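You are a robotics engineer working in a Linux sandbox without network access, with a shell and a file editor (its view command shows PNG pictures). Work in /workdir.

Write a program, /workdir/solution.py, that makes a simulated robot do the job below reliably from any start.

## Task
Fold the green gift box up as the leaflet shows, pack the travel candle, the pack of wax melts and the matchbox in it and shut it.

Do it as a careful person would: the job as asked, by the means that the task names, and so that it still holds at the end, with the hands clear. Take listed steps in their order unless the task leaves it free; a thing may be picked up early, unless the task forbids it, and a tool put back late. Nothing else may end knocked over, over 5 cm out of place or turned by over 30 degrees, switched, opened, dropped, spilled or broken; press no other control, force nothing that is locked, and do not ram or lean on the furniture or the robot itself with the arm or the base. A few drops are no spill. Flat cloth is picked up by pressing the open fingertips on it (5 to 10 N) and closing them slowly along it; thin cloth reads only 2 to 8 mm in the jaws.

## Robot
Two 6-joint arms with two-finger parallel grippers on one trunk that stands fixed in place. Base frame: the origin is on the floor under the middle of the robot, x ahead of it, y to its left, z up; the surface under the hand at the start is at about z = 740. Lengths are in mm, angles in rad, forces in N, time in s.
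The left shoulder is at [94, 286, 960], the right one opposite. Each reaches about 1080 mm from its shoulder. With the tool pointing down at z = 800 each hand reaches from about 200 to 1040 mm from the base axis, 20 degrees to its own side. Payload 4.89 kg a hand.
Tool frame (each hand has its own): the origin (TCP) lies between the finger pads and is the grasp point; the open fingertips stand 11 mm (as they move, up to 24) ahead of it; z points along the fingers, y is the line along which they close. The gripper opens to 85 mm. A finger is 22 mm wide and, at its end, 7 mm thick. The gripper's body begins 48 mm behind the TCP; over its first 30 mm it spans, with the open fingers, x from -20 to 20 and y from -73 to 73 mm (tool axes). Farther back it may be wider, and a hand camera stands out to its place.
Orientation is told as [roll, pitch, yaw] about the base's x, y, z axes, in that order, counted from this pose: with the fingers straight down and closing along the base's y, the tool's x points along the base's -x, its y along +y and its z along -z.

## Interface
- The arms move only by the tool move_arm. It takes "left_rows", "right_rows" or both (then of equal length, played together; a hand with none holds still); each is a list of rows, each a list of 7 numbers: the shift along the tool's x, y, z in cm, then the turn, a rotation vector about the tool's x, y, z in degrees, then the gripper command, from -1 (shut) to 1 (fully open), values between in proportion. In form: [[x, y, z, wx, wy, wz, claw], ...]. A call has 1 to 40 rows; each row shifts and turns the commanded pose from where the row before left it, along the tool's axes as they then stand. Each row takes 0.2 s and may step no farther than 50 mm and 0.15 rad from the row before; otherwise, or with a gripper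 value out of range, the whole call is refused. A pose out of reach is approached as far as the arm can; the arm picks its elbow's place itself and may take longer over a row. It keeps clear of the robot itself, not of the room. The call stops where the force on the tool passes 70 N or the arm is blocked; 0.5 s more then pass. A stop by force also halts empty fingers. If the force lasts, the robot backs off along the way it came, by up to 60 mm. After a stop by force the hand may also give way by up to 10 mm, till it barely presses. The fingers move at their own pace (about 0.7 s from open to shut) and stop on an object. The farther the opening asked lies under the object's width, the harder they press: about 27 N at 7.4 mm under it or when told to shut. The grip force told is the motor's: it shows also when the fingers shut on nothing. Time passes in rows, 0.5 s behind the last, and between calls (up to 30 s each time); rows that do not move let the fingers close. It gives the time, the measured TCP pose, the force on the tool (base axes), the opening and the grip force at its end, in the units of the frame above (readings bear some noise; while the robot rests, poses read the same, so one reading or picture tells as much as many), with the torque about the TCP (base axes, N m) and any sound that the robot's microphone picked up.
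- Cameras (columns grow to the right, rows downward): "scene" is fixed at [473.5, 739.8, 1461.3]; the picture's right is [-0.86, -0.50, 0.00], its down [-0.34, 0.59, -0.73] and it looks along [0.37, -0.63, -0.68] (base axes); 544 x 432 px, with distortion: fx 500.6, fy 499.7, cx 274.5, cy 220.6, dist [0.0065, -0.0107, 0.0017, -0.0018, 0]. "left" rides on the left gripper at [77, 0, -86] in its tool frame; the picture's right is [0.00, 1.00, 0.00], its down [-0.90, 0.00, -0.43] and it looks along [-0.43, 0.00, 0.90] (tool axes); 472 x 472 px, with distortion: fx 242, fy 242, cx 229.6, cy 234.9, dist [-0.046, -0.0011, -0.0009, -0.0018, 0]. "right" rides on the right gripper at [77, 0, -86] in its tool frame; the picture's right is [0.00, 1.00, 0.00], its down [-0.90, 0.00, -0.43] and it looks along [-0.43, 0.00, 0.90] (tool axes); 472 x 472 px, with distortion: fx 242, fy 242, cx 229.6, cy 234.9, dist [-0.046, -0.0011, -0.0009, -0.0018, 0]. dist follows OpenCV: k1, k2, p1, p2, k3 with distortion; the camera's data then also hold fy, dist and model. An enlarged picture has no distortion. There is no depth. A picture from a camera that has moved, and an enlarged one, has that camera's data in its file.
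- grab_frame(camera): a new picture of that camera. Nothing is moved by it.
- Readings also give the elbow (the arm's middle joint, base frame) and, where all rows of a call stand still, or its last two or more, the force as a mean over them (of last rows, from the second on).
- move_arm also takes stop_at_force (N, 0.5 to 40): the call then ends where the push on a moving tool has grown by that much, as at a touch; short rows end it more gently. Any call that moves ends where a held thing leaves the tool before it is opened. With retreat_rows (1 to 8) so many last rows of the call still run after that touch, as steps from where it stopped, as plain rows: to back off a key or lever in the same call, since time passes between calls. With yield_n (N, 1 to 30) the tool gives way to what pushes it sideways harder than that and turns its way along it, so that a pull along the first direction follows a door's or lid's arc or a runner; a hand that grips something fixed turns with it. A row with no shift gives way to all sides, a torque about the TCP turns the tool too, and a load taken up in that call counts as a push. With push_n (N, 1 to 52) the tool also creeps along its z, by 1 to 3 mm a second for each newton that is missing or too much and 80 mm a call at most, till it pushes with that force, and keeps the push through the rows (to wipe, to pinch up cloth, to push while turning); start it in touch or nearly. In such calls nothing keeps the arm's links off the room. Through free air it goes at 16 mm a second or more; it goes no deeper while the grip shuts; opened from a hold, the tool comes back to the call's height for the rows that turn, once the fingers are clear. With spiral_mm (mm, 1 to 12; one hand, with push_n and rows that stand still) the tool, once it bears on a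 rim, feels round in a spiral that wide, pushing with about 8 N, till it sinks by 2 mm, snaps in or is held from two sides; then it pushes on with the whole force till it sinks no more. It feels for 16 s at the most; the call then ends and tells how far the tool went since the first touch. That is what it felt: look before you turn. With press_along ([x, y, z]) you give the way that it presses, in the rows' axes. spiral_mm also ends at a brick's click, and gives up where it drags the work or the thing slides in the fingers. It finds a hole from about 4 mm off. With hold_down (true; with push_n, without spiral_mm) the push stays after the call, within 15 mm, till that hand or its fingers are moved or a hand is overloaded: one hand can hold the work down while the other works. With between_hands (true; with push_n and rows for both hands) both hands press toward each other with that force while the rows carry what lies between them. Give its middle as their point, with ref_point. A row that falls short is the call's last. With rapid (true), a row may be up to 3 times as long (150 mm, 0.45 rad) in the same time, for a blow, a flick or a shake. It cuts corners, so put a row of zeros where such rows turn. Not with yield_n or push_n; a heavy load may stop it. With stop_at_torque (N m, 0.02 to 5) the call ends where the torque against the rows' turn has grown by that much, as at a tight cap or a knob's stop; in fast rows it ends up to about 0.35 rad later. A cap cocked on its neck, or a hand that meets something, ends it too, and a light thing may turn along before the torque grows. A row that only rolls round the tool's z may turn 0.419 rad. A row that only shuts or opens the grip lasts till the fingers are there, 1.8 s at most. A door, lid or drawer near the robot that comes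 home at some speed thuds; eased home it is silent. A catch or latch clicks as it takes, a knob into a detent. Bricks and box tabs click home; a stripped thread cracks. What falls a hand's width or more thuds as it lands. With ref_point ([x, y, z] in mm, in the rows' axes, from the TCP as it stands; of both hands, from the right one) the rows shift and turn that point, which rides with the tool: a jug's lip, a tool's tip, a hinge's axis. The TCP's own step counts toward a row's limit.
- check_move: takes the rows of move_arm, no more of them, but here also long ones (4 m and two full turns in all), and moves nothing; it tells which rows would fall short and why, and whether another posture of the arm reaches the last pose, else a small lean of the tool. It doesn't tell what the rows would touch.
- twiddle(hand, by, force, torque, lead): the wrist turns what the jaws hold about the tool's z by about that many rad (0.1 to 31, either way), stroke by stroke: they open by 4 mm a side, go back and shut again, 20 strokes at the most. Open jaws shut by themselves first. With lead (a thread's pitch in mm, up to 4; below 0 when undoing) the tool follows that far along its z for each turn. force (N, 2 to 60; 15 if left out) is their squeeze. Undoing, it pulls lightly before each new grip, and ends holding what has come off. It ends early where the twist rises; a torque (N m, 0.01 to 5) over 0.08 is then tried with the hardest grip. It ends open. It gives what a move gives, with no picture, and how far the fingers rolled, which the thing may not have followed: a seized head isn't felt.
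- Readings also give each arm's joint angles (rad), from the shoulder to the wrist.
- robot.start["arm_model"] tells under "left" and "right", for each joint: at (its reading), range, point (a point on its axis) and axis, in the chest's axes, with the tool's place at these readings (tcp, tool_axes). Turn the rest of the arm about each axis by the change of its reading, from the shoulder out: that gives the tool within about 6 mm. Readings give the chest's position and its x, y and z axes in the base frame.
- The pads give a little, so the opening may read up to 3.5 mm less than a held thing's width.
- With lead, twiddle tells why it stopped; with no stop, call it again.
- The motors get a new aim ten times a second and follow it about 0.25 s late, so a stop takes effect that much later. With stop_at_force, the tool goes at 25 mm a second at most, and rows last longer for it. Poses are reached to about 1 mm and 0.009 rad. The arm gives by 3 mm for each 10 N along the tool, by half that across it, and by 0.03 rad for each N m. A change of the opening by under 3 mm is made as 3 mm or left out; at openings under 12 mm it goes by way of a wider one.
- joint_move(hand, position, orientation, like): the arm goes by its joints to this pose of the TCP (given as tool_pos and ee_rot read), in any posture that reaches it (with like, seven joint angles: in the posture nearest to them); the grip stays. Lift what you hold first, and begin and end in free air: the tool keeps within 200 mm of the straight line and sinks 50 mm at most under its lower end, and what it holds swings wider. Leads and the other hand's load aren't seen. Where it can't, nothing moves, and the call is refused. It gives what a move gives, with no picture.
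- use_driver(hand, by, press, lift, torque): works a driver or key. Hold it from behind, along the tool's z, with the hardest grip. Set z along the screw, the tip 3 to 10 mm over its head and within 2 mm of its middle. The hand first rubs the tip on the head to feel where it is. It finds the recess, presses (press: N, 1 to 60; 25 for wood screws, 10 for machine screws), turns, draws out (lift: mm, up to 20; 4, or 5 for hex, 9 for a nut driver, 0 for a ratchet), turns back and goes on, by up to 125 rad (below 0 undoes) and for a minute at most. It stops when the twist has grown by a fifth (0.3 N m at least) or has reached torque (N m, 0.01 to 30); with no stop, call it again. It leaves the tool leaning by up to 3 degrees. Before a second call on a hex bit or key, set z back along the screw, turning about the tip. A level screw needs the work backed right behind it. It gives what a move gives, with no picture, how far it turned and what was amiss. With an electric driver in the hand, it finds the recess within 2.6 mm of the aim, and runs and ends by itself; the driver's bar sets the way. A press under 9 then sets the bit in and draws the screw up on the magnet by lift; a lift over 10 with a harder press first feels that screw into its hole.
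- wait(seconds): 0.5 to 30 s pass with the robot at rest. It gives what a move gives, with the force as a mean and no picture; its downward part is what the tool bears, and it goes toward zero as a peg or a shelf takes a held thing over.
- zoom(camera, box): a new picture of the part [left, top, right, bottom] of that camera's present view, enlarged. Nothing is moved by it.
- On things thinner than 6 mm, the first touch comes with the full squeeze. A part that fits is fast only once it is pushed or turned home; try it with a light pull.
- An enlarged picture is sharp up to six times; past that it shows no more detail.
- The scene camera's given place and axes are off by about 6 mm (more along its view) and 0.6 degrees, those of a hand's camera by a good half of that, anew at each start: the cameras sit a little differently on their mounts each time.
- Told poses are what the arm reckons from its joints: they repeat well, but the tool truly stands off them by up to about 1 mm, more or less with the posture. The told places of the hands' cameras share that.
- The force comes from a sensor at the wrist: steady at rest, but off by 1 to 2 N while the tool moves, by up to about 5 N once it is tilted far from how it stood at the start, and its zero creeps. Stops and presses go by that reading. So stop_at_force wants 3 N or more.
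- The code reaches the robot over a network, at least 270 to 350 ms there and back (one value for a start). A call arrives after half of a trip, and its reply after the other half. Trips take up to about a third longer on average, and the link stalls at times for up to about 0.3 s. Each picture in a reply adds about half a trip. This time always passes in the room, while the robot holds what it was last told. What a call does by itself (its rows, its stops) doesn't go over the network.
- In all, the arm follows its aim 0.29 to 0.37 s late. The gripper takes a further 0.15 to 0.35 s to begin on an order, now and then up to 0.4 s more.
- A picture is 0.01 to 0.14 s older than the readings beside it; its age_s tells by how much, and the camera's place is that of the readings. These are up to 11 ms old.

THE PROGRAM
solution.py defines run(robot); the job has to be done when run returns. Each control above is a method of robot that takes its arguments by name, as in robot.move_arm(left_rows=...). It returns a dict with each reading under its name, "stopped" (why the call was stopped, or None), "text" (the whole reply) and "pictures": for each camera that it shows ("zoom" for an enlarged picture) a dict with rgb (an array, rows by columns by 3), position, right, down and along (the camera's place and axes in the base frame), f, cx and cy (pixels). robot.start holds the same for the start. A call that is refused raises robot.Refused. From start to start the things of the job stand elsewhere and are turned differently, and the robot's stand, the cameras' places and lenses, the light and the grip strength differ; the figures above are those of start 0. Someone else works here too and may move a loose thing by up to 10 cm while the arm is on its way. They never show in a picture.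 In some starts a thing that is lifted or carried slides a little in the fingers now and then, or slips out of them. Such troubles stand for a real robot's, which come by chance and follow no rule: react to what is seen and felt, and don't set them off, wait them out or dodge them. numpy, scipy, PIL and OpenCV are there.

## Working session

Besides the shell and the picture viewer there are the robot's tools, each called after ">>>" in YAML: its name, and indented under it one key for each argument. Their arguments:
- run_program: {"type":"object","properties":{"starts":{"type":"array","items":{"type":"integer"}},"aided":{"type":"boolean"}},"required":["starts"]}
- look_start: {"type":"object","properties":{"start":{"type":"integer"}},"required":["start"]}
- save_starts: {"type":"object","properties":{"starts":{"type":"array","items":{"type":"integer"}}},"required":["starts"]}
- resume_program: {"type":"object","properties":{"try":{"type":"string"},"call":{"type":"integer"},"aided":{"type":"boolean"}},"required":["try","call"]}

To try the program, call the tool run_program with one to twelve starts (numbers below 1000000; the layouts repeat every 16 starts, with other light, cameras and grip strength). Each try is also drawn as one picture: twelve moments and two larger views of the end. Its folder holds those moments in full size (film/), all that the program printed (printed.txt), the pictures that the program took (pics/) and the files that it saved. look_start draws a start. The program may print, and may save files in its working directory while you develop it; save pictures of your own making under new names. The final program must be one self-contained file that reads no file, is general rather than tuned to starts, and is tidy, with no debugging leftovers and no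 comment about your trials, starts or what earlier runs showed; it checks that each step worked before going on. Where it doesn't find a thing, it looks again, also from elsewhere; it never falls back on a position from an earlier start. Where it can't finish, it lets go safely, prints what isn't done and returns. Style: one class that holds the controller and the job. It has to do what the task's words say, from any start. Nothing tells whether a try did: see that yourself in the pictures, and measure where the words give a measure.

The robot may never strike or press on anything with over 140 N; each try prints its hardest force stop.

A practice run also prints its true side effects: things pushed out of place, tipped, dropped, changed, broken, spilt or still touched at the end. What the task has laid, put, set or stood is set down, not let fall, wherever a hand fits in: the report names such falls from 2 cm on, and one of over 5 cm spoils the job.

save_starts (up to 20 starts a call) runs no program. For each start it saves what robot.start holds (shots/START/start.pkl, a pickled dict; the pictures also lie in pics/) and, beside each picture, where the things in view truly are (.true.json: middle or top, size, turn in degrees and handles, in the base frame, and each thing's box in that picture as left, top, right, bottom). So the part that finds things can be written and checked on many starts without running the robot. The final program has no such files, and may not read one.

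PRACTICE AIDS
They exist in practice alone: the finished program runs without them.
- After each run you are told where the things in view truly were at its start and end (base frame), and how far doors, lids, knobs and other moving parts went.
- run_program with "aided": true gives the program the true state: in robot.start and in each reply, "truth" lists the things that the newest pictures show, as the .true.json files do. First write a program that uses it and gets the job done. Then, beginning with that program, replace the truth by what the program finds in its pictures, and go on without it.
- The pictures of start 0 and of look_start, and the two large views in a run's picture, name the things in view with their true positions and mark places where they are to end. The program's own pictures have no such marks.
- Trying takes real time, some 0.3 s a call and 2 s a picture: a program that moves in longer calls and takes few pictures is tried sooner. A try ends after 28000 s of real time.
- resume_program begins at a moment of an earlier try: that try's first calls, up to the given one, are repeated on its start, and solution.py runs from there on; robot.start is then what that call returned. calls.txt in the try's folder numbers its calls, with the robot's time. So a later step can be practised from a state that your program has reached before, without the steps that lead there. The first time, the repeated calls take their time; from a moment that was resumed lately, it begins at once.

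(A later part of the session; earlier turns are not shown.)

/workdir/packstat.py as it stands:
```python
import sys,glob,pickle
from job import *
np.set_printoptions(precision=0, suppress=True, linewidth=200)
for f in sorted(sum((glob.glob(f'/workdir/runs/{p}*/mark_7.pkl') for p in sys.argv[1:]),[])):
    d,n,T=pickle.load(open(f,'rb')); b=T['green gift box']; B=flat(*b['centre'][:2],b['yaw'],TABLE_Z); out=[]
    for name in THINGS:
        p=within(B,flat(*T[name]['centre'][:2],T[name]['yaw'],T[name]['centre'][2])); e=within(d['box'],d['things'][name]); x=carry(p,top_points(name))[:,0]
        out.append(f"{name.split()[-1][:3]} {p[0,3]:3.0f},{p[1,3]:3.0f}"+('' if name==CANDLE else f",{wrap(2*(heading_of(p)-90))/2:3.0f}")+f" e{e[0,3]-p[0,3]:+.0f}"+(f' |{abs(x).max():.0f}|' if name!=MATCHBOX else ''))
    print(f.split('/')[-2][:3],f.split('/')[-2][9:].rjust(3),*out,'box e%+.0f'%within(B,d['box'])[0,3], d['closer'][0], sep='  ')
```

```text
truly, parts that move: green gift box left front ear turns from 90 (shut) to 0 (open) degrees: -0 at the start, -4.8 to 155.5 on the way, 89.5 at the end; green gift box front wall turns from 90 (shut) to 0 (open) degrees: 0 at the start, -15.5 to 142 on the way, 89.3 at the end; green gift box left outer wall turns from 90 (shut) to 0 (open) degrees: -0 at the start, -0.5 to 90.4 on the way, 89.6 at the end; green gift box left wall top turns from 90 (shut) to 0 (open) degrees: 0 at the start, 0 to 102.5 on the way, 88.7 at the end; green gift box left inner wall turns from 90 (shut) to 0 (open) degrees: 0 at the start, 0 to 105.9 on the way, 91.4 at the end; green gift box right front ear turns from 90 (shut) to 0 (open) degrees: -0 at the start, -1.3 to 154.7 on the way, 89.8 at the end; green gift box left back ear turns from 90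 (shut) to 0 (open) degrees: 0 at the start, 0 to 159.1 on the way, 89.5 at the end; green gift box right inner wall turns from 90 (shut) to 0 (open) degrees: 0 at the start, 0 to 99.4 on the way, 91.5 at the end
The box is folded, packed and shut.

start 515: the program ran to its end; ended at 1001 s after 359 calls; force stops 0; side effects: none; picture: runs/067_start515/film.png
truly, at the start (base frame, mm): green gift box middle [780.0, 157.0, 741.0], turned 42.0 degrees; travel candle middle [991.0, 484.0, 753.0], turned -35.0 degrees; green gift box inside top [777.0, 160.0, 742.0], turned 42.0 degrees; pack of wax melts middle [1047.0, -182.0, 749.0], turned 122.0 degrees; matchbox middle [910.0, -184.0, 748.0], turned 138.0 degrees; green gift box lid middle [670.0, 281.0, 741.0], turned to -0.0 degrees (shut 90.0, open 0.0); green gift box tuck flap middle [617.0, 340.0, 741.0], turned to -0.0 degrees (shut 90.0, open 0.0); green gift box left lid wing middle [590.0, 212.0, 741.0], turned to -0.0 degrees (shut 90.0, open 0.0); green gift box back wall middle [724.0, 219.0, 741.0], turned to -0.0 degrees (shut 90.0, open 0.0); green gift box right lid wing middle [747.0, 351.0, 741.0], turned to 0.0 degrees (shut 90.0, open 0.0); green gift box left back ear middle [642.0, 144.0, 741.0], turned to 0.0 degrees (shut 90.0, open 0.0); green gift box right back ear middle [809.0, 292.0, 741.0], turned to 0.0 degrees (shut 90.0, open 0.0); green gift box left inner wall middle [641.0, 34.0, 741.0], turned to 0.0 degrees (shut 90.0, open 0.0); green gift box left outer wall middle [689.0, 76.0, 741.0], turned to -0.0 degrees (shut 90.0, open 0.0); green gift box left wall top middle [665.0, 55.0, 741.0], turned to -0.0 degrees (shut 90.0, open 0.0); green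 gift box right outer wall middle [870.0, 237.0, 741.0], turned to -0.0 degrees (shut 90.0, open 0.0)
truly, at the end (base frame, mm): green gift box middle [740.0, 148.0, 741.0], turned -90.0 degrees; travel candle middle [753.0, 100.0, 755.0], turned -69.0 degrees; green gift box inside top [744.0, 148.0, 742.0], turned -90.0 degrees; pack of wax melts middle [751.0, 200.0, 751.0], turned 176.0 degrees; matchbox middle [730.0, 152.0, 750.0], turned 179.0 degrees; green gift box right wall top middle [739.0, 59.0, 801.0], turned to 88.8 degrees (shut 90.0, open 0.0); green gift box right front ear middle [709.0, 59.0, 770.0], turned to 89.5 degrees (shut 90.0, open 0.0); green gift box right outer wall middle [739.0, 57.0, 771.0], turned to 89.6 degrees (shut 90.0, open 0.0); green gift box right lid wing middle [739.0, 66.0, 777.0], turned to 90.9 degrees (shut 90.0, open 0.0); green gift box right inner wall middle [739.0, 61.0, 772.0], turned to 91.5 degrees (shut 90.0, open 0.0); green gift box right back ear middle [768.0, 59.0, 769.0], turned to 89.5 degrees (shut 90.0, open 0.0); green gift box lid middle [740.0, 148.0, 799.0], turned to 91.0 degrees (shut 90.0, open 0.0); green gift box front wall middle [686.0, 148.0, 771.0], turned to 89.3 degrees (shut 90.0, open 0.0); green gift box tuck flap middle [688.0, 148.0, 770.0], turned to 88.6 degrees (shut 90.0, open 0.0); green gift box back wall middle [793.0, 147.0, 771.0], turned to 91.1 degrees (shut 90.0, open 0.0); green gift box left wall top middle [740.0, 236.0, 801.0], turned to 89.2 degrees (shut 90.0, open 0.0)
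truly, parts that move: green gift box lid turns from 90 (shut) to 0 (open) degrees: -0 at the start, -19.2 to 91.1 on the way, 91 at the end; green gift box tuck flap turns from 90 (shut) to 0 (open) degrees: -0 at the start, -0.1 to 121.4 on the way, 88.6 at the end; green gift box left lid wing turns from 90 (shut) to 0 (open) degrees: -0 at the start, -0 to 156.1 on the way, 91.5 at the end; green gift box back wall turns from 90 (shut) to 0 (open) degrees: -0 at the start, -0.2 to 138 on the way, 91.1 at the end; green gift box right lid wing turns from 90 (shut) to 0 (open) degrees: 0 at the start, 0 to 155 on the way, 90.9 at the end; green gift box left back ear turns from 90 (shut) to 0 (open) degrees: 0 at the start, -0.3 to 161.2 on the way, 89.5 at the end; green gift box right back ear turns from 90 (shut) to 0 (open) degrees: 0 at the start, 0 to 160.3 on the way, 89.5 at the end; green gift box left inner wall turns from 90 (shut) to 0 (open) degrees: 0 at the start, 0 to 105 on the way, 91 at the end
The box is folded, packed and shut.

start 517: the program ran to its end; ended at 959 s after 321 calls; force stops 0; side effects: none; picture: runs/067_start517/film.png
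truly, at the start (base frame, mm): green gift box middle [749.0, 281.0, 741.0], turned -94.0 degrees; travel candle middle [907.0, 508.0, 753.0], turned 93.0 degrees; green gift box inside top [753.0, 280.0, 742.0], turned -94.0 degrees; pack of wax melts middle [716.0, -69.0, 749.0], turned -159.0 degrees; matchbox middle [705.0, -183.0, 748.0], turned 72.0 degrees; green gift box left front ear middle [675.0, 398.0, 741.0], turned to -0.0 degrees (shut 90.0, open 0.0); green gift box left inner wall middle [761.0, 465.0, 741.0], turned to 0.0 degrees (shut 90.0, open 0.0); green gift box left wall top middle [759.0, 434.0, 741.0], turned to 0.0 degrees (shut 90.0, open 0.0); green gift box left outer wall middle [757.0, 401.0, 741.0], turned to -0.0 degrees (shut 90.0, open 0.0); green gift box front wall middle [666.0, 286.0, 741.0], turned to 0.0 degrees (shut 90.0, open 0.0); green gift box left back ear middle [838.0, 387.0, 741.0], turned to 0.0 degrees (shut 90.0, open 0.0); green gift box right inner wall middle [736.0, 96.0, 741.0], turned to 0.0 degrees (shut 90.0, open 0.0); green gift box right wall top middle [739.0, 128.0, 741.0], turned to 0.0 degrees (shut 90.0, open 0.0); green gift box right front ear middle [660.0, 175.0, 741.0], turned to -0.0 degrees (shut 90.0, open 0.0); green gift box back wall middle [832.0, 275.0, 741.0], turned to -0.0 degrees (shut 90.0, open 0.0); green gift box left lid wing middle [923.0, 374.0, 741.0], turned to 0.0 degrees (shut 90.0, open 0.0)
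truly, at the end (base frame, mm): green gift box middle [701.0, 213.0, 741.0], turned -90.0 degrees; travel candle middle [712.0, 167.0, 755.0], turned 88.0 degrees; green gift box inside top [705.0, 213.0, 742.0], turned -90.0 degrees; green gift box right wall top middle [701.0, 125.0, 801.0], turned to 88.7 degrees (shut 90.0, open 0.0); green gift box right front ear middle [670.0, 125.0, 770.0], turned to 89.6 degrees (shut 90.0, open 0.0); green gift box right outer wall middle [701.0, 122.0, 771.0], turned to 89.6 degrees (shut 90.0, open 0.0); green gift box right lid wing middle [700.0, 131.0, 777.0], turned to 91.4 degrees (shut 90.0, open 0.0); green gift box right inner wall middle [701.0, 127.0, 772.0], turned to 91.7 degrees (shut 90.0, open 0.0); green gift box right back ear middle [730.0, 125.0, 769.0], turned to 89.7 degrees (shut 90.0, open 0.0); green gift box lid middle [701.0, 213.0, 799.0], turned to 91.0 degrees (shut 90.0, open 0.0); green gift box front wall middle [647.0, 213.0, 771.0], turned to 89.2 degrees (shut 90.0, open 0.0); green gift box tuck flap middle [649.0, 213.0, 770.0], turned to 88.6 degrees (shut 90.0, open 0.0); green gift box left wall top middle [701.0, 302.0, 801.0], turned to 89.0 degrees (shut 90.0, open 0.0); green gift box back wall middle [754.0, 213.0, 771.0], turned to 91.2 degrees (shut 90.0, open 0.0); green gift box left outer wall middle [701.0, 304.0, 771.0], turned to 89.6 degrees (shut 90.0, open 0.0); green gift box left back ear middle [730.0, 302.0, 769.0], turned to 89.5 degrees (shut 90.0, open 0.0)
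truly, parts that move: green gift box left front ear turns from 90 (shut) to 0 (open) degrees: -0 at the start, -1.2 to 155.3 on the way, 89.5 at the end; green gift box left inner wall turns from 90 (shut) to 0 (open) degrees: 0 at the start, 0 to 105.3 on the way, 90.9 at the end; green gift box left wall top turns from 90 (shut) to 0 (open) degrees: 0 at the start, 0 to 94.7 on the way, 89 at the end; green gift box left outer wall turns from 90 (shut) to 0 (open) degrees: -0 at the start, -0.9 to 90.9 on the way, 89.6 at the end; green gift box front wall turns from 90 (shut) to 0 (open) degrees: 0 at the start, -16.7 to 141.5 on the way, 89.2 at the end; green gift box left back ear turns from 90 (shut) to 0 (open) degrees: 0 at the start, 0 to 162.8 on the way, 89.5 at the end; green gift box right inner wall turns from 90 (shut) to 0 (open) degrees: 0 at the start, 0 to 105.4 on the way, 91.7 at the end; green gift box right wall top turns from 90 (shut) to 0 (open) degrees: 0 at the start, 0 to 102.3 on the way, 88.7 at the end
The box is folded, packed and shut.

start 518: the program ran to its end; ended at 988 s after 344 calls; force stops 0; side effects: none; picture: runs/067_start518/film.png
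truly, at the start (base frame, mm): green gift box middle [744.0, 217.0, 741.0], turned -105.0 degrees; travel candle middle [986.0, 442.0, 753.0], turned -69.0 degrees; green gift box inside top [748.0, 216.0, 742.0], turned -105.0 degrees; pack of wax melts middle [1007.0, -22.0, 749.0], turned 54.0 degrees; matchbox middle [962.0, -208.0, 748.0], turned 145.0 degrees; green gift box front wall middle [664.0, 238.0, 741.0], turned to 0.0 degrees (shut 90.0, open 0.0); green gift box right inner wall middle [698.0, 38.0, 741.0], turned to 0.0 degrees (shut 90.0, open 0.0); green gift box left front ear middle [693.0, 346.0, 741.0], turned to -0.0 degrees (shut 90.0, open 0.0); green gift box right wall top middle [706.0, 69.0, 741.0], turned to 0.0 degrees (shut 90.0, open 0.0); green gift box right front ear middle [637.0, 129.0, 741.0], turned to -0.0 degrees (shut 90.0, open 0.0); green gift box right outer wall middle [714.0, 100.0, 741.0], turned to -0.0 degrees (shut 90.0, open 0.0); green gift box left outer wall middle [775.0, 334.0, 741.0], turned to -0.0 degrees (shut 90.0, open 0.0); green gift box left wall top middle [783.0, 365.0, 741.0], turned to 0.0 degrees (shut 90.0, open 0.0); green gift box right back ear middle [795.0, 88.0, 741.0], turned to 0.0 degrees (shut 90.0, open 0.0); green gift box left inner wall middle [791.0, 396.0, 741.0], turned to 0.0 degrees (shut 90.0, open 0.0); green gift box back wall middle [825.0, 196.0, 741.0], turned to -0.0 degrees (shut 90.0, open 0.0)
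truly, at the end (base frame, mm): green gift box middle [741.0, 140.0, 741.0], turned -91.0 degrees; travel candle middle [754.0, 94.0, 755.0], turned -79.0 degrees; green gift box inside top [745.0, 140.0, 742.0], turned -91.0 degrees; pack of wax melts middle [748.0, 195.0, 751.0], turned -3.0 degrees; green gift box right wall top middle [739.0, 52.0, 801.0], turned to 88.5 degrees (shut 90.0, open 0.0); green gift box right front ear middle [708.0, 53.0, 770.0], turned to 89.8 degrees (shut 90.0, open 0.0); green gift box right outer wall middle [739.0, 49.0, 771.0], turned to 89.6 degrees (shut 90.0, open 0.0); green gift box right lid wing middle [738.0, 59.0, 777.0], turned to 91.9 degrees (shut 90.0, open 0.0); green gift box right inner wall middle [739.0, 54.0, 772.0], turned to 91.9 degrees (shut 90.0, open 0.0); green gift box right back ear middle [768.0, 51.0, 769.0], turned to 89.9 degrees (shut 90.0, open 0.0); green gift box lid middle [741.0, 140.0, 799.0], turned to 91.0 degrees (shut 90.0, open 0.0); green gift box front wall middle [687.0, 142.0, 771.0], turned to 89.3 degrees (shut 90.0, open 0.0); green gift box tuck flap middle [689.0, 142.0, 770.0], turned to 88.6 degrees (shut 90.0, open 0.0); green gift box back wall middle [794.0, 139.0, 771.0], turned to 91.1 degrees (shut 90.0, open 0.0); green gift box left wall top middle [743.0, 229.0, 801.0], turned to 88.9 degrees (shut 90.0, open 0.0); green gift box left outer wall middle [743.0, 231.0, 771.0], turned to 89.6 degrees (shut 90.0, open 0.0)
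truly, parts that move: green gift box front wall turns from 90 (shut) to 0 (open) degrees: 0 at the start, -16.1 to 141.4 on the way, 89.3 at the end; green gift box right inner wall turns from 90 (shut) to 0 (open) degrees: 0 at the start, 0 to 106.9 on the way, 91.9 at the end; green gift box left front ear turns from 90 (shut) to 0 (open) degrees: -0 at the start, -4.2 to 156.3 on the way, 89.5 at the end; green gift box right wall top turns from 90 (shut) to 0 (open) degrees: 0 at the start, 0 to 100.4 on the way, 88.5 at the end; green gift box right front ear turns from 90 (shut) to 0 (open) degrees: -0 at the start, -1.3 to 155.2 on the way, 89.8 at the end; green gift box right outer wall turns from 90 (shut) to 0 (open) degrees: -0 at the start, -0.1 to 90.5 on the way, 89.6 at the end; green gift box left outer wall turns from 90 (shut) to 0 (open) degrees: -0 at the start, -0.4 to 90.6 on the way, 89.6 at the end; green gift box left wall top turns from 90 (shut) to 0 (open) degrees: 0 at the start, 0 to 101.7 on the way, 88.9 at the end
The box is folded, packed and shut.

start 520: the program ran to its end; ended at 949 s after 317 calls; force stops 0; side effects: none; picture: runs/067_start520/film.png
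truly, at the start (base frame, mm): green gift box middle [754.0, 198.0, 741.0], turned -150.0 degrees; travel candle middle [1022.0, 209.0, 753.0], turned -24.0 degrees; green gift box inside top [756.0, 195.0, 742.0], turned -150.0 degrees; pack of wax melts middle [800.0, -167.0, 749.0], turned -13.0 degrees; matchbox middle [623.0, -9.0, 748.0], turned 17.0 degrees; green gift box front wall middle [712.0, 270.0, 741.0], turned to 0.0 degrees (shut 90.0, open 0.0); green gift box right front ear middle [616.0, 213.0, 741.0], turned to -0.0 degrees (shut 90.0, open 0.0); green gift box left front ear middle [809.0, 325.0, 741.0], turned to -0.0 degrees (shut 90.0, open 0.0); green gift box right outer wall middle [649.0, 138.0, 741.0], turned to -0.0 degrees (shut 90.0, open 0.0); green gift box right wall top middle [621.0, 121.0, 741.0], turned to 0.0 degrees (shut 90.0, open 0.0); green gift box right inner wall middle [594.0, 105.0, 741.0], turned to 0.0 degrees (shut 90.0, open 0.0); green gift box left outer wall middle [858.0, 259.0, 741.0], turned to -0.0 degrees (shut 90.0, open 0.0); green gift box left wall top middle [886.0, 275.0, 741.0], turned to 0.0 degrees (shut 90.0, open 0.0); green gift box right lid wing middle [747.0, 1.0, 741.0], turned to 0.0 degrees (shut 90.0, open 0.0); green gift box back wall middle [796.0, 126.0, 741.0], turned to -0.0 degrees (shut 90.0, open 0.0); green gift box right back ear middle [698.0, 71.0, 741.0], turned to 0.0 degrees (shut 90.0, open 0.0)
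truly, at the end (base frame, mm): green gift box middle [680.0, 116.0, 741.0], turned -105.0 degrees; travel candle middle [681.0, 67.0, 755.0], turned -46.0 degrees; green gift box inside top [684.0, 115.0, 742.0], turned -105.0 degrees; matchbox middle [672.0, 122.0, 750.0], turned -14.0 degrees; green gift box left wall top middle [703.0, 201.0, 801.0], turned to 88.6 degrees (shut 90.0, open 0.0); green gift box left lid wing middle [701.0, 195.0, 777.0], turned to 91.8 degrees (shut 90.0, open 0.0); green gift box left outer wall middle [704.0, 204.0, 771.0], turned to 89.6 degrees (shut 90.0, open 0.0); green gift box left inner wall middle [702.0, 199.0, 772.0], turned to 91.4 degrees (shut 90.0, open 0.0); green gift box left back ear middle [732.0, 194.0, 769.0], turned to 89.5 degrees (shut 90.0, open 0.0); green gift box left front ear middle [674.0, 209.0, 770.0], turned to 89.5 degrees (shut 90.0, open 0.0); green gift box lid middle [681.0, 116.0, 799.0], turned to 91.0 degrees (shut 90.0, open 0.0); green gift box back wall middle [732.0, 102.0, 771.0], turned to 91.0 degrees (shut 90.0, open 0.0); green gift box tuck flap middle [630.0, 129.0, 770.0], turned to 88.5 degrees (shut 90.0, open 0.0); green gift box front wall middle [628.0, 129.0, 771.0], turned to 89.4 degrees (shut 90.0, open 0.0); green gift box right wall top middle [658.0, 30.0, 801.0], turned to 89.0 degrees (shut 90.0, open 0.0); green gift box right back ear middle [687.0, 23.0, 769.0], turned to 89.9 degrees (shut 90.0, open 0.0)
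truly, parts that move: green gift box front wall turns from 90 (shut) to 0 (open) degrees: 0 at the start, -16.6 to 140.4 on the way, 89.4 at the end; green gift box right front ear turns from 90 (shut) to 0 (open) degrees: -0 at the start, -3.1 to 155.5 on the way, 89.8 at the end; green gift box left front ear turns from 90 (shut) to 0 (open) degrees: -0 at the start, -1.3 to 154.6 on the way, 89.5 at the end; green gift box right outer wall turns from 90 (shut) to 0 (open) degrees: -0 at the start, -0 to 90.4 on the way, 89.6 at the end; green gift box right wall top turns from 90 (shut) to 0 (open) degrees: 0 at the start, 0 to 100.8 on the way, 89 at the end; green gift box right inner wall turns from 90 (shut) to 0 (open) degrees: 0 at the start, 0 to 106.8 on the way, 91.3 at the end; green gift box left outer wall turns from 90 (shut) to 0 (open) degrees: -0 at the start, -0 to 90.5 on the way, 89.6 at the end; green gift box left wall top turns from 90 (shut) to 0 (open) degrees: 0 at the start, 0 to 95.2 on the way, 88.6 at the end
The box is folded, packed and shut.

start 521: the program ran to its end; ended at 1047 s after 362 calls; force stops 0; side effects: none; picture: runs/067_start521/film.png
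truly, at the start (base frame, mm): green gift box middle [833.0, 138.0, 741.0], turned 55.0 degrees; travel candle middle [919.0, 521.0, 753.0], turned 122.0 degrees; green gift box inside top [830.0, 140.0, 742.0], turned 55.0 degrees; pack of wax melts middle [837.0, -109.0, 749.0], turned 22.0 degrees; matchbox middle [932.0, -132.0, 748.0], turned 69.0 degrees; green gift box tuck flap middle [632.0, 278.0, 741.0], turned to -0.0 degrees (shut 90.0, open 0.0); green gift box lid middle [697.0, 233.0, 741.0], turned to -0.0 degrees (shut 90.0, open 0.0); green gift box left lid wing middle [636.0, 148.0, 741.0], turned to 0.0 degrees (shut 90.0, open 0.0); green gift box right lid wing middle [756.0, 320.0, 741.0], turned to 0.0 degrees (shut 90.0, open 0.0); green gift box back wall middle [764.0, 186.0, 741.0], turned to -0.0 degrees (shut 90.0, open 0.0); green gift box left back ear middle [702.0, 93.0, 741.0], turned to 0.0 degrees (shut 90.0, open 0.0)
truly, at the end (base frame, mm): green gift box middle [744.0, 139.0, 741.0], turned -90.0 degrees; travel candle middle [757.0, 93.0, 755.0], turned 86.0 degrees; green gift box inside top [748.0, 139.0, 742.0], turned -90.0 degrees; pack of wax melts middle [750.0, 190.0, 751.0], turned -2.0 degrees; matchbox middle [729.0, 142.0, 750.0], turned 0.0 degrees; green gift box right wall top middle [744.0, 51.0, 801.0], turned to 88.6 degrees (shut 90.0, open 0.0); green gift box right front ear middle [714.0, 51.0, 770.0], turned to 89.7 degrees (shut 90.0, open 0.0); green gift box right outer wall middle [744.0, 48.0, 771.0], turned to 89.6 degrees (shut 90.0, open 0.0); green gift box right lid wing middle [744.0, 57.0, 777.0], turned to 91.3 degrees (shut 90.0, open 0.0); green gift box right inner wall middle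 [744.0, 53.0, 772.0], turned to 91.7 degrees (shut 90.0, open 0.0); green gift box right back ear middle [774.0, 51.0, 769.0], turned to 89.8 degrees (shut 90.0, open 0.0); green gift box lid middle [744.0, 139.0, 799.0], turned to 91.1 degrees (shut 90.0, open 0.0); green gift box front wall middle [690.0, 139.0, 771.0], turned to 89.4 degrees (shut 90.0, open 0.0); green gift box tuck flap middle [692.0, 139.0, 770.0], turned to 88.5 degrees (shut 90.0, open 0.0); green gift box back wall middle [797.0, 140.0, 771.0], turned to 91.0 degrees (shut 90.0, open 0.0); green gift box left wall top middle [743.0, 228.0, 801.0], turned to 88.5 degrees (shut 90.0, open 0.0)
truly, parts that move: green gift box tuck flap turns from 90 (shut) to 0 (open) degrees: -0 at the start, -0.1 to 117.3 on the way, 88.5 at the end; green gift box lid turns from 90 (shut) to 0 (open) degrees: -0 at the start, -25.3 to 91.1 on the way, 91.1 at the end; green gift box left lid wing turns from 90 (shut) to 0 (open) degrees: 0 at the start, 0 to 155.6 on the way, 92.1 at the end; green gift box right lid wing turns from 90 (shut) to 0 (open) degrees: 0 at the start, 0 to 154.7 on the way, 91.3 at the end; green gift box back wall turns from 90 (shut) to 0 (open) degrees: -0 at the start, -0.9 to 138.3 on the way, 91 at the end; green gift box left back ear turns from 90 (shut) to 0 (open) degrees: 0 at the start, -0.6 to 163 on the way, 89.5 at the end; green gift box left inner wall turns from 90 (shut) to 0 (open) degrees: 0 at the start, 0 to 101.6 on the way, 91.7 at the end; green gift box left wall top turns from 90 (shut) to 0 (open) degrees: 0 at the start, 0 to 102.3 on the way, 88.5 at the end
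The box is folded, packed and shut.

start 525: the program ran to its end; ended at 1013 s after 349 calls; force stops 0; side effects: none; picture: runs/067_start525/film.png
truly, at the start (base frame, mm): green gift box middle [639.0, -489.0, 741.0], turned -83.0 degrees; travel candle middle [901.0, -233.0, 753.0], turned 76.0 degrees; green gift box inside top [643.0, -489.0, 742.0], turned -83.0 degrees; pack of wax melts middle [407.0, -792.0, 749.0], turned -95.0 degrees; matchbox middle [459.0, -533.0, 748.0], turned 36.0 degrees; green gift box right front ear middle [570.0, -610.0, 741.0], turned to -0.0 degrees (shut 90.0, open 0.0); green gift box front wall middle [556.0, -499.0, 741.0], turned to 0.0 degrees (shut 90.0, open 0.0); green gift box right outer wall middle [653.0, -610.0, 741.0], turned to -0.0 degrees (shut 90.0, open 0.0); green gift box left front ear middle [544.0, -388.0, 741.0], turned to -0.0 degrees (shut 90.0, open 0.0); green gift box right wall top middle [657.0, -642.0, 741.0], turned to 0.0 degrees (shut 90.0, open 0.0); green gift box right inner wall middle [660.0, -673.0, 741.0], turned to 0.0 degrees (shut 90.0, open 0.0); green gift box left outer wall middle [625.0, -369.0, 741.0], turned to -0.0 degrees (shut 90.0, open 0.0); green gift box left inner wall middle [617.0, -306.0, 741.0], turned to 0.0 degrees (shut 90.0, open 0.0); green gift box right back ear middle [733.0, -591.0, 741.0], turned to 0.0 degrees (shut 90.0, open 0.0); green gift box left wall top middle [621.0, -337.0, 741.0], turned to 0.0 degrees (shut 90.0, open 0.0); green gift box back wall middle [722.0, -480.0, 741.0], turned to -0.0 degrees (shut 90.0, open 0.0)
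truly, at the end (base frame, mm): green gift box middle [584.0, -380.0, 741.0], turned -100.0 degrees; travel candle middle [590.0, -427.0, 755.0], turned 119.0 degrees; green gift box inside top [588.0, -380.0, 742.0], turned -100.0 degrees; matchbox middle [571.0, -373.0, 750.0], turned 170.0 degrees; green gift box left wall top middle [600.0, -292.0, 801.0], turned to 89.1 degrees (shut 90.0, open 0.0); green gift box left outer wall middle [600.0, -290.0, 771.0], turned to 89.6 degrees (shut 90.0, open 0.0); green gift box left lid wing middle [598.0, -299.0, 777.0], turned to 91.5 degrees (shut 90.0, open 0.0); green gift box left front ear middle [570.0, -287.0, 770.0], turned to 89.7 degrees (shut 90.0, open 0.0); green gift box left inner wall middle [599.0, -295.0, 772.0], turned to 91.2 degrees (shut 90.0, open 0.0); green gift box left back ear middle [629.0, -298.0, 769.0], turned to 89.8 degrees (shut 90.0, open 0.0); green gift box lid middle [584.0, -380.0, 799.0], turned to 91.0 degrees (shut 90.0, open 0.0); green gift box front wall middle [531.0, -370.0, 771.0], turned to 89.3 degrees (shut 90.0, open 0.0); green gift box tuck flap middle [533.0, -370.0, 770.0], turned to 88.6 degrees (shut 90.0, open 0.0); green gift box right wall top middle [568.0, -467.0, 801.0], turned to 89.6 degrees (shut 90.0, open 0.0); green gift box back wall middle [636.0, -389.0, 771.0], turned to 91.1 degrees (shut 90.0, open 0.0); green gift box right outer wall middle [567.0, -469.0, 771.0], turned to 89.6 degrees (shut 90.0, open 0.0)
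truly, parts that move: green gift box right front ear turns from 90 (shut) to 0 (open) degrees: -0 at the start, -4 to 155.4 on the way, 89.5 at the end; green gift box front wall turns from 90 (shut) to 0 (open) degrees: 0 at the start, -16.2 to 141.2 on the way, 89.3 at the end; green gift box right outer wall turns from 90 (shut) to 0 (open) degrees: -0 at the start, -0.5 to 90.5 on the way, 89.6 at the end; green gift box left front ear turns from 90 (shut) to 0 (open) degrees: -0 at the start, -1.3 to 154.1 on the way, 89.7 at the end; green gift box right wall top turns from 90 (shut) to 0 (open) degrees: 0 at the start, 0 to 102.1 on the way, 89.6 at the end; green gift box right inner wall turns from 90 (shut) to 0 (open) degrees: 0 at the start, 0 to 98.5 on the way, 90.5 at the end; green gift box left outer wall turns from 90 (shut) to 0 (open) degrees: -0 at the start, -0 to 90.5 on the way, 89.6 at the end; green gift box left inner wall turns from 90 (shut) to 0 (open) degrees: 0 at the start, 0 to 106.1 on the way, 91.2 at the end
The box is folded, packed and shut.

start 526: the program ran to its end; ended at 993 s after 343 calls; force stops 0; side effects: none; picture: runs/067_start526/film.png
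truly, at the start (base frame, mm): green gift box middle [760.0, -353.0, 741.0], turned -86.0 degrees; travel candle middle [986.0, -86.0, 753.0], turned -27.0 degrees; green gift box inside top [764.0, -353.0, 742.0], turned -86.0 degrees; pack of wax melts middle [638.0, -646.0, 749.0], turned -127.0 degrees; matchbox middle [565.0, -361.0, 748.0], turned 120.0 degrees; green gift box right front ear middle [686.0, -470.0, 741.0], turned to -0.0 degrees (shut 90.0, open 0.0); green gift box left front ear middle [670.0, -247.0, 741.0], turned to -0.0 degrees (shut 90.0, open 0.0); green gift box left inner wall middle [747.0, -168.0, 741.0], turned to 0.0 degrees (shut 90.0, open 0.0); green gift box left wall top middle [749.0, -200.0, 741.0], turned to 0.0 degrees (shut 90.0, open 0.0); green gift box front wall middle [677.0, -359.0, 741.0], turned to 0.0 degrees (shut 90.0, open 0.0); green gift box left outer wall middle [751.0, -232.0, 741.0], turned to -0.0 degrees (shut 90.0, open 0.0); green gift box right inner wall middle [773.0, -538.0, 741.0], turned to 0.0 degrees (shut 90.0, open 0.0); green gift box right wall top middle [770.0, -506.0, 741.0], turned to 0.0 degrees (shut 90.0, open 0.0); green gift box right outer wall middle [768.0, -474.0, 741.0], turned to -0.0 degrees (shut 90.0, open 0.0)
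truly, at the end (base frame, mm): green gift box middle [579.0, -386.0, 741.0], turned -100.0 degrees; travel candle middle [586.0, -438.0, 755.0], turned -43.0 degrees; green gift box inside top [583.0, -387.0, 742.0], turned -100.0 degrees; matchbox middle [585.0, -383.0, 750.0], turned 170.0 degrees; green gift box left wall top middle [595.0, -299.0, 801.0], turned to 88.9 degrees (shut 90.0, open 0.0); green gift box left outer wall middle [596.0, -297.0, 771.0], turned to 89.6 degrees (shut 90.0, open 0.0); green gift box left lid wing middle [594.0, -305.0, 777.0], turned to 90.6 degrees (shut 90.0, open 0.0); green gift box left inner wall middle [595.0, -301.0, 772.0], turned to 91.4 degrees (shut 90.0, open 0.0); green gift box left front ear middle [565.0, -294.0, 770.0], turned to 89.8 degrees (shut 90.0, open 0.0); green gift box left back ear middle [624.0, -305.0, 769.0], turned to 89.9 degrees (shut 90.0, open 0.0); green gift box lid middle [579.0, -386.0, 799.0], turned to 91.0 degrees (shut 90.0, open 0.0); green gift box front wall middle [526.0, -377.0, 771.0], turned to 89.3 degrees (shut 90.0, open 0.0); green gift box tuck flap middle [528.0, -377.0, 770.0], turned to 88.6 degrees (shut 90.0, open 0.0); green gift box right wall top middle [563.0, -474.0, 801.0], turned to 89.0 degrees (shut 90.0, open 0.0); green gift box back wall middle [631.0, -396.0, 771.0], turned to 91.1 degrees (shut 90.0, open 0.0); green gift box right outer wall middle [563.0, -476.0, 771.0], turned to 89.6 degrees (shut 90.0, open 0.0)
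truly, parts that move: green gift box right front ear turns from 90 (shut) to 0 (open) degrees: -0 at the start, -3.9 to 155.6 on the way, 89.5 at the end; green gift box left front ear turns from 90 (shut) to 0 (open) degrees: -0 at the start, -1.3 to 155.4 on the way, 89.8 at the end; green gift box left inner wall turns from 90 (shut) to 0 (open) degrees: 0 at the start, 0 to 98.4 on the way, 91.4 at the end; green gift box left wall top turns from 90 (shut) to 0 (open) degrees: 0 at the start, 0 to 100.5 on the way, 88.9 at the end; green gift box front wall turns from 90 (shut) to 0 (open) degrees: 0 at the start, -16.1 to 141.2 on the way, 89.3 at the end; green gift box left outer wall turns from 90 (shut) to 0 (open) degrees: -0 at the start, -0 to 90.5 on the way, 89.6 at the end; green gift box right inner wall turns from 90 (shut) to 0 (open) degrees: 0 at the start, 0 to 98.9 on the way, 91 at the end; green gift box right wall top turns from 90 (shut) to 0 (open) degrees: 0 at the start, 0 to 101.5 on the way, 89 at the end
The box is folded, packed and shut.

start 536: the program ran to its end; ended at 943 s after 310 calls; force stops 0; side effects: none; picture: runs/067_start536/film.png
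truly, at the start (base frame, mm): green gift box middle [754.0, 198.0, 741.0], turned -150.0 degrees; travel candle middle [1022.0, 209.0, 753.0], turned -24.0 degrees; green gift box inside top [756.0, 195.0, 742.0], turned -150.0 degrees; pack of wax melts middle [800.0, -167.0, 749.0], turned -13.0 degrees; matchbox middle [623.0, -9.0, 748.0], turned 17.0 degrees; green gift box front wall middle [712.0, 270.0, 741.0], turned to 0.0 degrees (shut 90.0, open 0.0); green gift box left front ear middle [809.0, 325.0, 741.0], turned to -0.0 degrees (shut 90.0, open 0.0); green gift box right inner wall middle [594.0, 105.0, 741.0], turned to 0.0 degrees (shut 90.0, open 0.0); green gift box right lid wing middle [747.0, 1.0, 741.0], turned to 0.0 degrees (shut 90.0, open 0.0); green gift box right back ear middle [698.0, 71.0, 741.0], turned to 0.0 degrees (shut 90.0, open 0.0); green gift box right front ear middle [616.0, 213.0, 741.0], turned to -0.0 degrees (shut 90.0, open 0.0); green gift box right wall top middle [621.0, 121.0, 741.0], turned to 0.0 degrees (shut 90.0, open 0.0); green gift box left outer wall middle [858.0, 259.0, 741.0], turned to -0.0 degrees (shut 90.0, open 0.0); green gift box left wall top middle [886.0, 275.0, 741.0], turned to 0.0 degrees (shut 90.0, open 0.0); green gift box right outer wall middle [649.0, 138.0, 741.0], turned to -0.0 degrees (shut 90.0, open 0.0); green gift box left inner wall middle [914.0, 291.0, 741.0], turned to 0.0 degrees (shut 90.0, open 0.0)
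truly, at the end (base frame, mm): green gift box middle [680.0, 124.0, 741.0], turned -105.0 degrees; travel candle middle [682.0, 76.0, 755.0], turned -47.0 degrees; green gift box inside top [684.0, 123.0, 742.0], turned -105.0 degrees; matchbox middle [669.0, 132.0, 750.0], turned -14.0 degrees; green gift box left wall top middle [702.0, 210.0, 801.0], turned to 88.6 degrees (shut 90.0, open 0.0); green gift box left lid wing middle [700.0, 204.0, 777.0], turned to 91.8 degrees (shut 90.0, open 0.0); green gift box left outer wall middle [703.0, 212.0, 771.0], turned to 89.6 degrees (shut 90.0, open 0.0); green gift box left inner wall middle [702.0, 208.0, 772.0], turned to 91.4 degrees (shut 90.0, open 0.0); green gift box left back ear middle [731.0, 203.0, 769.0], turned to 89.5 degrees (shut 90.0, open 0.0); green gift box left front ear middle [673.0, 218.0, 770.0], turned to 89.5 degrees (shut 90.0, open 0.0); green gift box lid middle [680.0, 124.0, 799.0], turned to 90.9 degrees (shut 90.0, open 0.0); green gift box right wall top middle [658.0, 38.0, 801.0], turned to 87.4 degrees (shut 90.0, open 0.0); green gift box back wall middle [731.0, 111.0, 771.0], turned to 91.2 degrees (shut 90.0, open 0.0); green gift box tuck flap middle [630.0, 137.0, 770.0], turned to 88.7 degrees (shut 90.0, open 0.0); green gift box front wall middle [628.0, 138.0, 771.0], turned to 89.2 degrees (shut 90.0, open 0.0); green gift box right front ear middle [628.0, 46.0, 770.0], turned to 89.8 degrees (shut 90.0, open 0.0)
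truly, parts that move: green gift box front wall turns from 90 (shut) to 0 (open) degrees: 0 at the start, -16.5 to 140.7 on the way, 89.2 at the end; green gift box left front ear turns from 90 (shut) to 0 (open) degrees: -0 at the start, -1.3 to 155 on the way, 89.5 at the end; green gift box right inner wall turns from 90 (shut) to 0 (open) degrees: 0 at the start, 0 to 94.6 on the way, 92.9 at the end; green gift box right lid wing turns from 90 (shut) to 0 (open) degrees: 0 at the start, -0.1 to 155.7 on the way, 91.9 at the end; green gift box right back ear turns from 90 (shut) to 0 (open) degrees: 0 at the start, 0 to 160.7 on the way, 89.9 at the end; green gift box right front ear turns from 90 (shut) to 0 (open) degrees: -0 at the start, -3.5 to 155.9 on the way, 89.8 at the end; green gift box right wall top turns from 90 (shut) to 0 (open) degrees: 0 at the start, 0 to 102 on the way, 87.4 at the end; green gift box left outer wall turns from 90 (shut) to 0 (open) degrees: -0 at the start, -0.1 to 90.5 on the way, 89.6 at the end
The box is folded, packed and shut.

start 541: the program ran to its end; ended at 1113 s after 367 calls; force stops 0; side effects: none; picture: runs/067_start541/film.png
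truly, at the start (base frame, mm): green gift box middle [639.0, -489.0, 741.0], turned -83.0 degrees; travel candle middle [901.0, -233.0, 753.0], turned 76.0 degrees; green gift box inside top [643.0, -489.0, 742.0], turned -83.0 degrees; pack of wax melts middle [407.0, -792.0, 749.0], turned -95.0 degrees; matchbox middle [459.0, -533.0, 748.0], turned 36.0 degrees; green gift box front wall middle [556.0, -499.0, 741.0], turned to 0.0 degrees (shut 90.0, open 0.0); green gift box right front ear middle [570.0, -610.0, 741.0], turned to -0.0 degrees (shut 90.0, open 0.0); green gift box left front ear middle [544.0, -388.0, 741.0], turned to -0.0 degrees (shut 90.0, open 0.0); green gift box left inner wall middle [617.0, -306.0, 741.0], turned to 0.0 degrees (shut 90.0, open 0.0); green gift box left wall top middle [621.0, -337.0, 741.0], turned to 0.0 degrees (shut 90.0, open 0.0); green gift box right outer wall middle [653.0, -610.0, 741.0], turned to -0.0 degrees (shut 90.0, open 0.0); green gift box left outer wall middle [625.0, -369.0, 741.0], turned to -0.0 degrees (shut 90.0, open 0.0); green gift box right wall top middle [657.0, -642.0, 741.0], turned to 0.0 degrees (shut 90.0, open 0.0)
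truly, at the end (base frame, mm): green gift box middle [605.0, -356.0, 741.0], turned -100.0 degrees; travel candle middle [610.0, -403.0, 755.0], turned 67.0 degrees; green gift box inside top [609.0, -357.0, 742.0], turned -100.0 degrees; green gift box left wall top middle [620.0, -269.0, 801.0], turned to 89.0 degrees (shut 90.0, open 0.0); green gift box left outer wall middle [621.0, -266.0, 771.0], turned to 89.6 degrees (shut 90.0, open 0.0); green gift box left lid wing middle [619.0, -276.0, 777.0], turned to 92.1 degrees (shut 90.0, open 0.0); green gift box left inner wall middle [620.0, -271.0, 772.0], turned to 91.3 degrees (shut 90.0, open 0.0); green gift box left front ear middle [590.0, -264.0, 770.0], turned to 89.5 degrees (shut 90.0, open 0.0); green gift box left back ear middle [649.0, -274.0, 769.0], turned to 89.5 degrees (shut 90.0, open 0.0); green gift box lid middle [605.0, -356.0, 799.0], turned to 91.0 degrees (shut 90.0, open 0.0); green gift box back wall middle [657.0, -365.0, 771.0], turned to 91.1 degrees (shut 90.0, open 0.0); green gift box tuck flap middle [554.0, -347.0, 770.0], turned to 88.6 degrees (shut 90.0, open 0.0); green gift box front wall middle [552.0, -347.0, 771.0], turned to 89.3 degrees (shut 90.0, open 0.0); leaflet middle [804.0, -837.0, 873.0], turned -133.0 degrees; green gift box right wall top middle [589.0, -443.0, 801.0], turned to 88.5 degrees (shut 90.0, open 0.0); green gift box right outer wall middle [589.0, -446.0, 771.0], turned to 89.6 degrees (shut 90.0, open 0.0)
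truly, parts that move: green gift box front wall turns from 90 (shut) to 0 (open) degrees: 0 at the start, -16 to 141 on the way, 89.3 at the end; green gift box right front ear turns from 90 (shut) to 0 (open) degrees: -0 at the start, -3.8 to 154.9 on the way, 89.5 at the end; green gift box left front ear turns from 90 (shut) to 0 (open) degrees: -0 at the start, -1.3 to 155.4 on the way, 89.5 at the end; green gift box left inner wall turns from 90 (shut) to 0 (open) degrees: 0 at the start, 0 to 99 on the way, 91.3 at the end; green gift box left wall top turns from 90 (shut) to 0 (open) degrees: 0 at the start, 0 to 94.6 on the way, 89 at the end; green gift box right outer wall turns from 90 (shut) to 0 (open) degrees: -0 at the start, -0.3 to 90.4 on the way, 89.6 at the end; green gift box left outer wall turns from 90 (shut) to 0 (open) degrees: -0 at the start, -0 to 90.6 on the way, 89.6 at the end; green gift box right wall top turns from 90 (shut) to 0 (open) degrees: 0 at the start, 0 to 102 on the way, 88.5 at the end
The box is folded, packed and shut.
```

```bash
cd /workdir && cp job.py solution.py && cp job.py good_067.py; ./sm 067 | cut -c1-200; python3 packstat.py 067
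```

```text
--- 067_start512: The box is folded, packed and shut. 
   spot[8] False candle [ 1.3 11.2] melts [ 1.2 -0. ] -1 matchbox [ 1.2 -2.6] -0
0:0 1:7 2:42 3:71 4:102 5:170 6:187 7:254 8:278 9:289 
--- 067_start513: The box is folded, packed and shut. 
   fit[7] 2v q=0.55 err -3.2,-1.5,-0.1
0:0 1:7 2:78 3:108 4:140 5:211 6:227 7:294 8:318 9:329 
--- 067_start514: The box is folded, packed and shut. 
   fit[7] 2v q=0.66 err -3.2,-1.2,0.0
   spot[8] False candle [ 8.9 -1.9] melts [-8.7  2.4] 1 matchbox [-12.1   3.3] 0
0:0 1:7 2:41 3:70 4:101 5:167 6:183 7:259 8:284 9:295 
--- 067_start515: The box is folded, packed and shut. 
    right off by [ 0.1  0.3 -7. ] 0.2deg
0:0 1:7 2:83 3:112 4:143 5:212 6:228 7:306 8:330 9:341 
--- 067_start517: The box is folded, packed and shut. 
0:0 1:7 2:54 3:83 4:114 5:184 6:201 7:257 8:281 9:303 
--- 067_start518: The box is folded, packed and shut. 
   fit[7] 2v q=0.65 err 6.0,-1.3,0.1
   spot[17] False melts [95.6  3.4] 2
0:0 1:7 2:72 3:101 4:132 5:198 6:214 7:291 8:315 9:326 
--- 067_start520: The box is folded, packed and shut. 
   spot[8] False candle [-10.2  -9.9] melts [ -8.6 -15.1] 2 matchbox [-3.5 -3.7] 1
    in hand [-5.3  2.7  0. ] tilt 0
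0:0 1:7 2:66 3:95 4:126 5:195 6:211 7:265 8:289 9:300 
--- 067_start521: The box is folded, packed and shut. 
0:0 1:7 2:79 3:108 4:139 5:206 6:222 7:309 8:333 9:344 
--- 067_start525: The box is folded, packed and shut. 
   spot[8] False candle [-5.8  2.7] melts [2.7 0.6] 0 matchbox [1.1 2.5] 0
0:0 1:7 2:99 3:128 4:159 5:226 6:242 7:296 8:320 9:331 
--- 067_start526: The box is folded, packed and shut. 
    in hand [-5.7 -0.4  0.7] tilt 0
    left off by [ 0.4 -0.3 -7.2] 0.3deg
0:0 1:7 2:79 3:108 4:139 5:208 6:224 7:290 8:314 9:325 
--- 067_start536: The box is folded, packed and shut. 
   fit[7] 2v q=0.65 err -4.0,-0.3,0.3
0:0 1:7 2:72 3:101 4:132 5:201 6:205 7:258 8:282 9:293 
--- 067_start541: The box is folded, packed and shut. 
   fit[7] 2v q=0.61 err -0.5,17.1,-0.6
   spot[8] False candle [20.8  2.1] melts [1.7 1.4] 1 matchbox [16.8  6. ] 3
0:0 1:7 2:94 3:125 4:156 5:227 6:244 7:298 8:338 9:349 
067  512  can  47, 13 e+1 |75|  mel -50,  5,  1 e-1 |71|  mat  -1,-14,  0 e+0  box e+1  l
067  513  can  46, 15 e+0 |74|  mel -52,  7, -3 e-1 |74|  mat  -4,-15,  0 e-1  box e-0  l
067  514  can  46, 15 e+1 |74|  mel -50,  6, -3 e-0 |72|  mat  -2,-15,  0 e+1  box e+1  l
067  515  can  47, 14 e+1 |75|  mel -53, 12, -4 e+0 |75|  mat  -5,-10, -1 e+1  box e+1  l
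067  517  can  46, 12 e+1 |74|  mel -51,  6, -7 e-0 |75|  mat  -4,-16,  1 e+0  box e+0  l
067  518  can  46, 15 e-0 |74|  mel -55,  5, -1 e-0 |76|  mat  -6,-14,  0 e+0  box e-1  l
067  520  can  47, 14 e-0 |75|  mel -50,  2,  6 e-1 |73|  mat  -2,-10,  1 e-1  box e+1  l
067  521  can  46, 13 e+0 |74|  mel -51,  6, -3 e-0 |73|  mat  -3,-16, -1 e-0  box e-1  l
067  525  can  46, 15 e+1 |74|  mel -50,  8, -1 e-0 |71|  mat  -3,-14,  1 e-0  box e+0  r
067  526  can  50, 16 e-1 |78|  mel -49,  3,  7 e-1 |74|  mat  -5,  4,  0 e-0  box e-0  r
067  536  can  47, 14 e-1 |75|  mel -50,  6, -2 e-1 |72|  mat  -4,-13,  0 e-1  box e+0  l
067  541  can  45, 14 e+0 |73|  mel -52, 10, -2 e-1 |73|  mat  -3,-17,  0 e-1  box e-0  r
```

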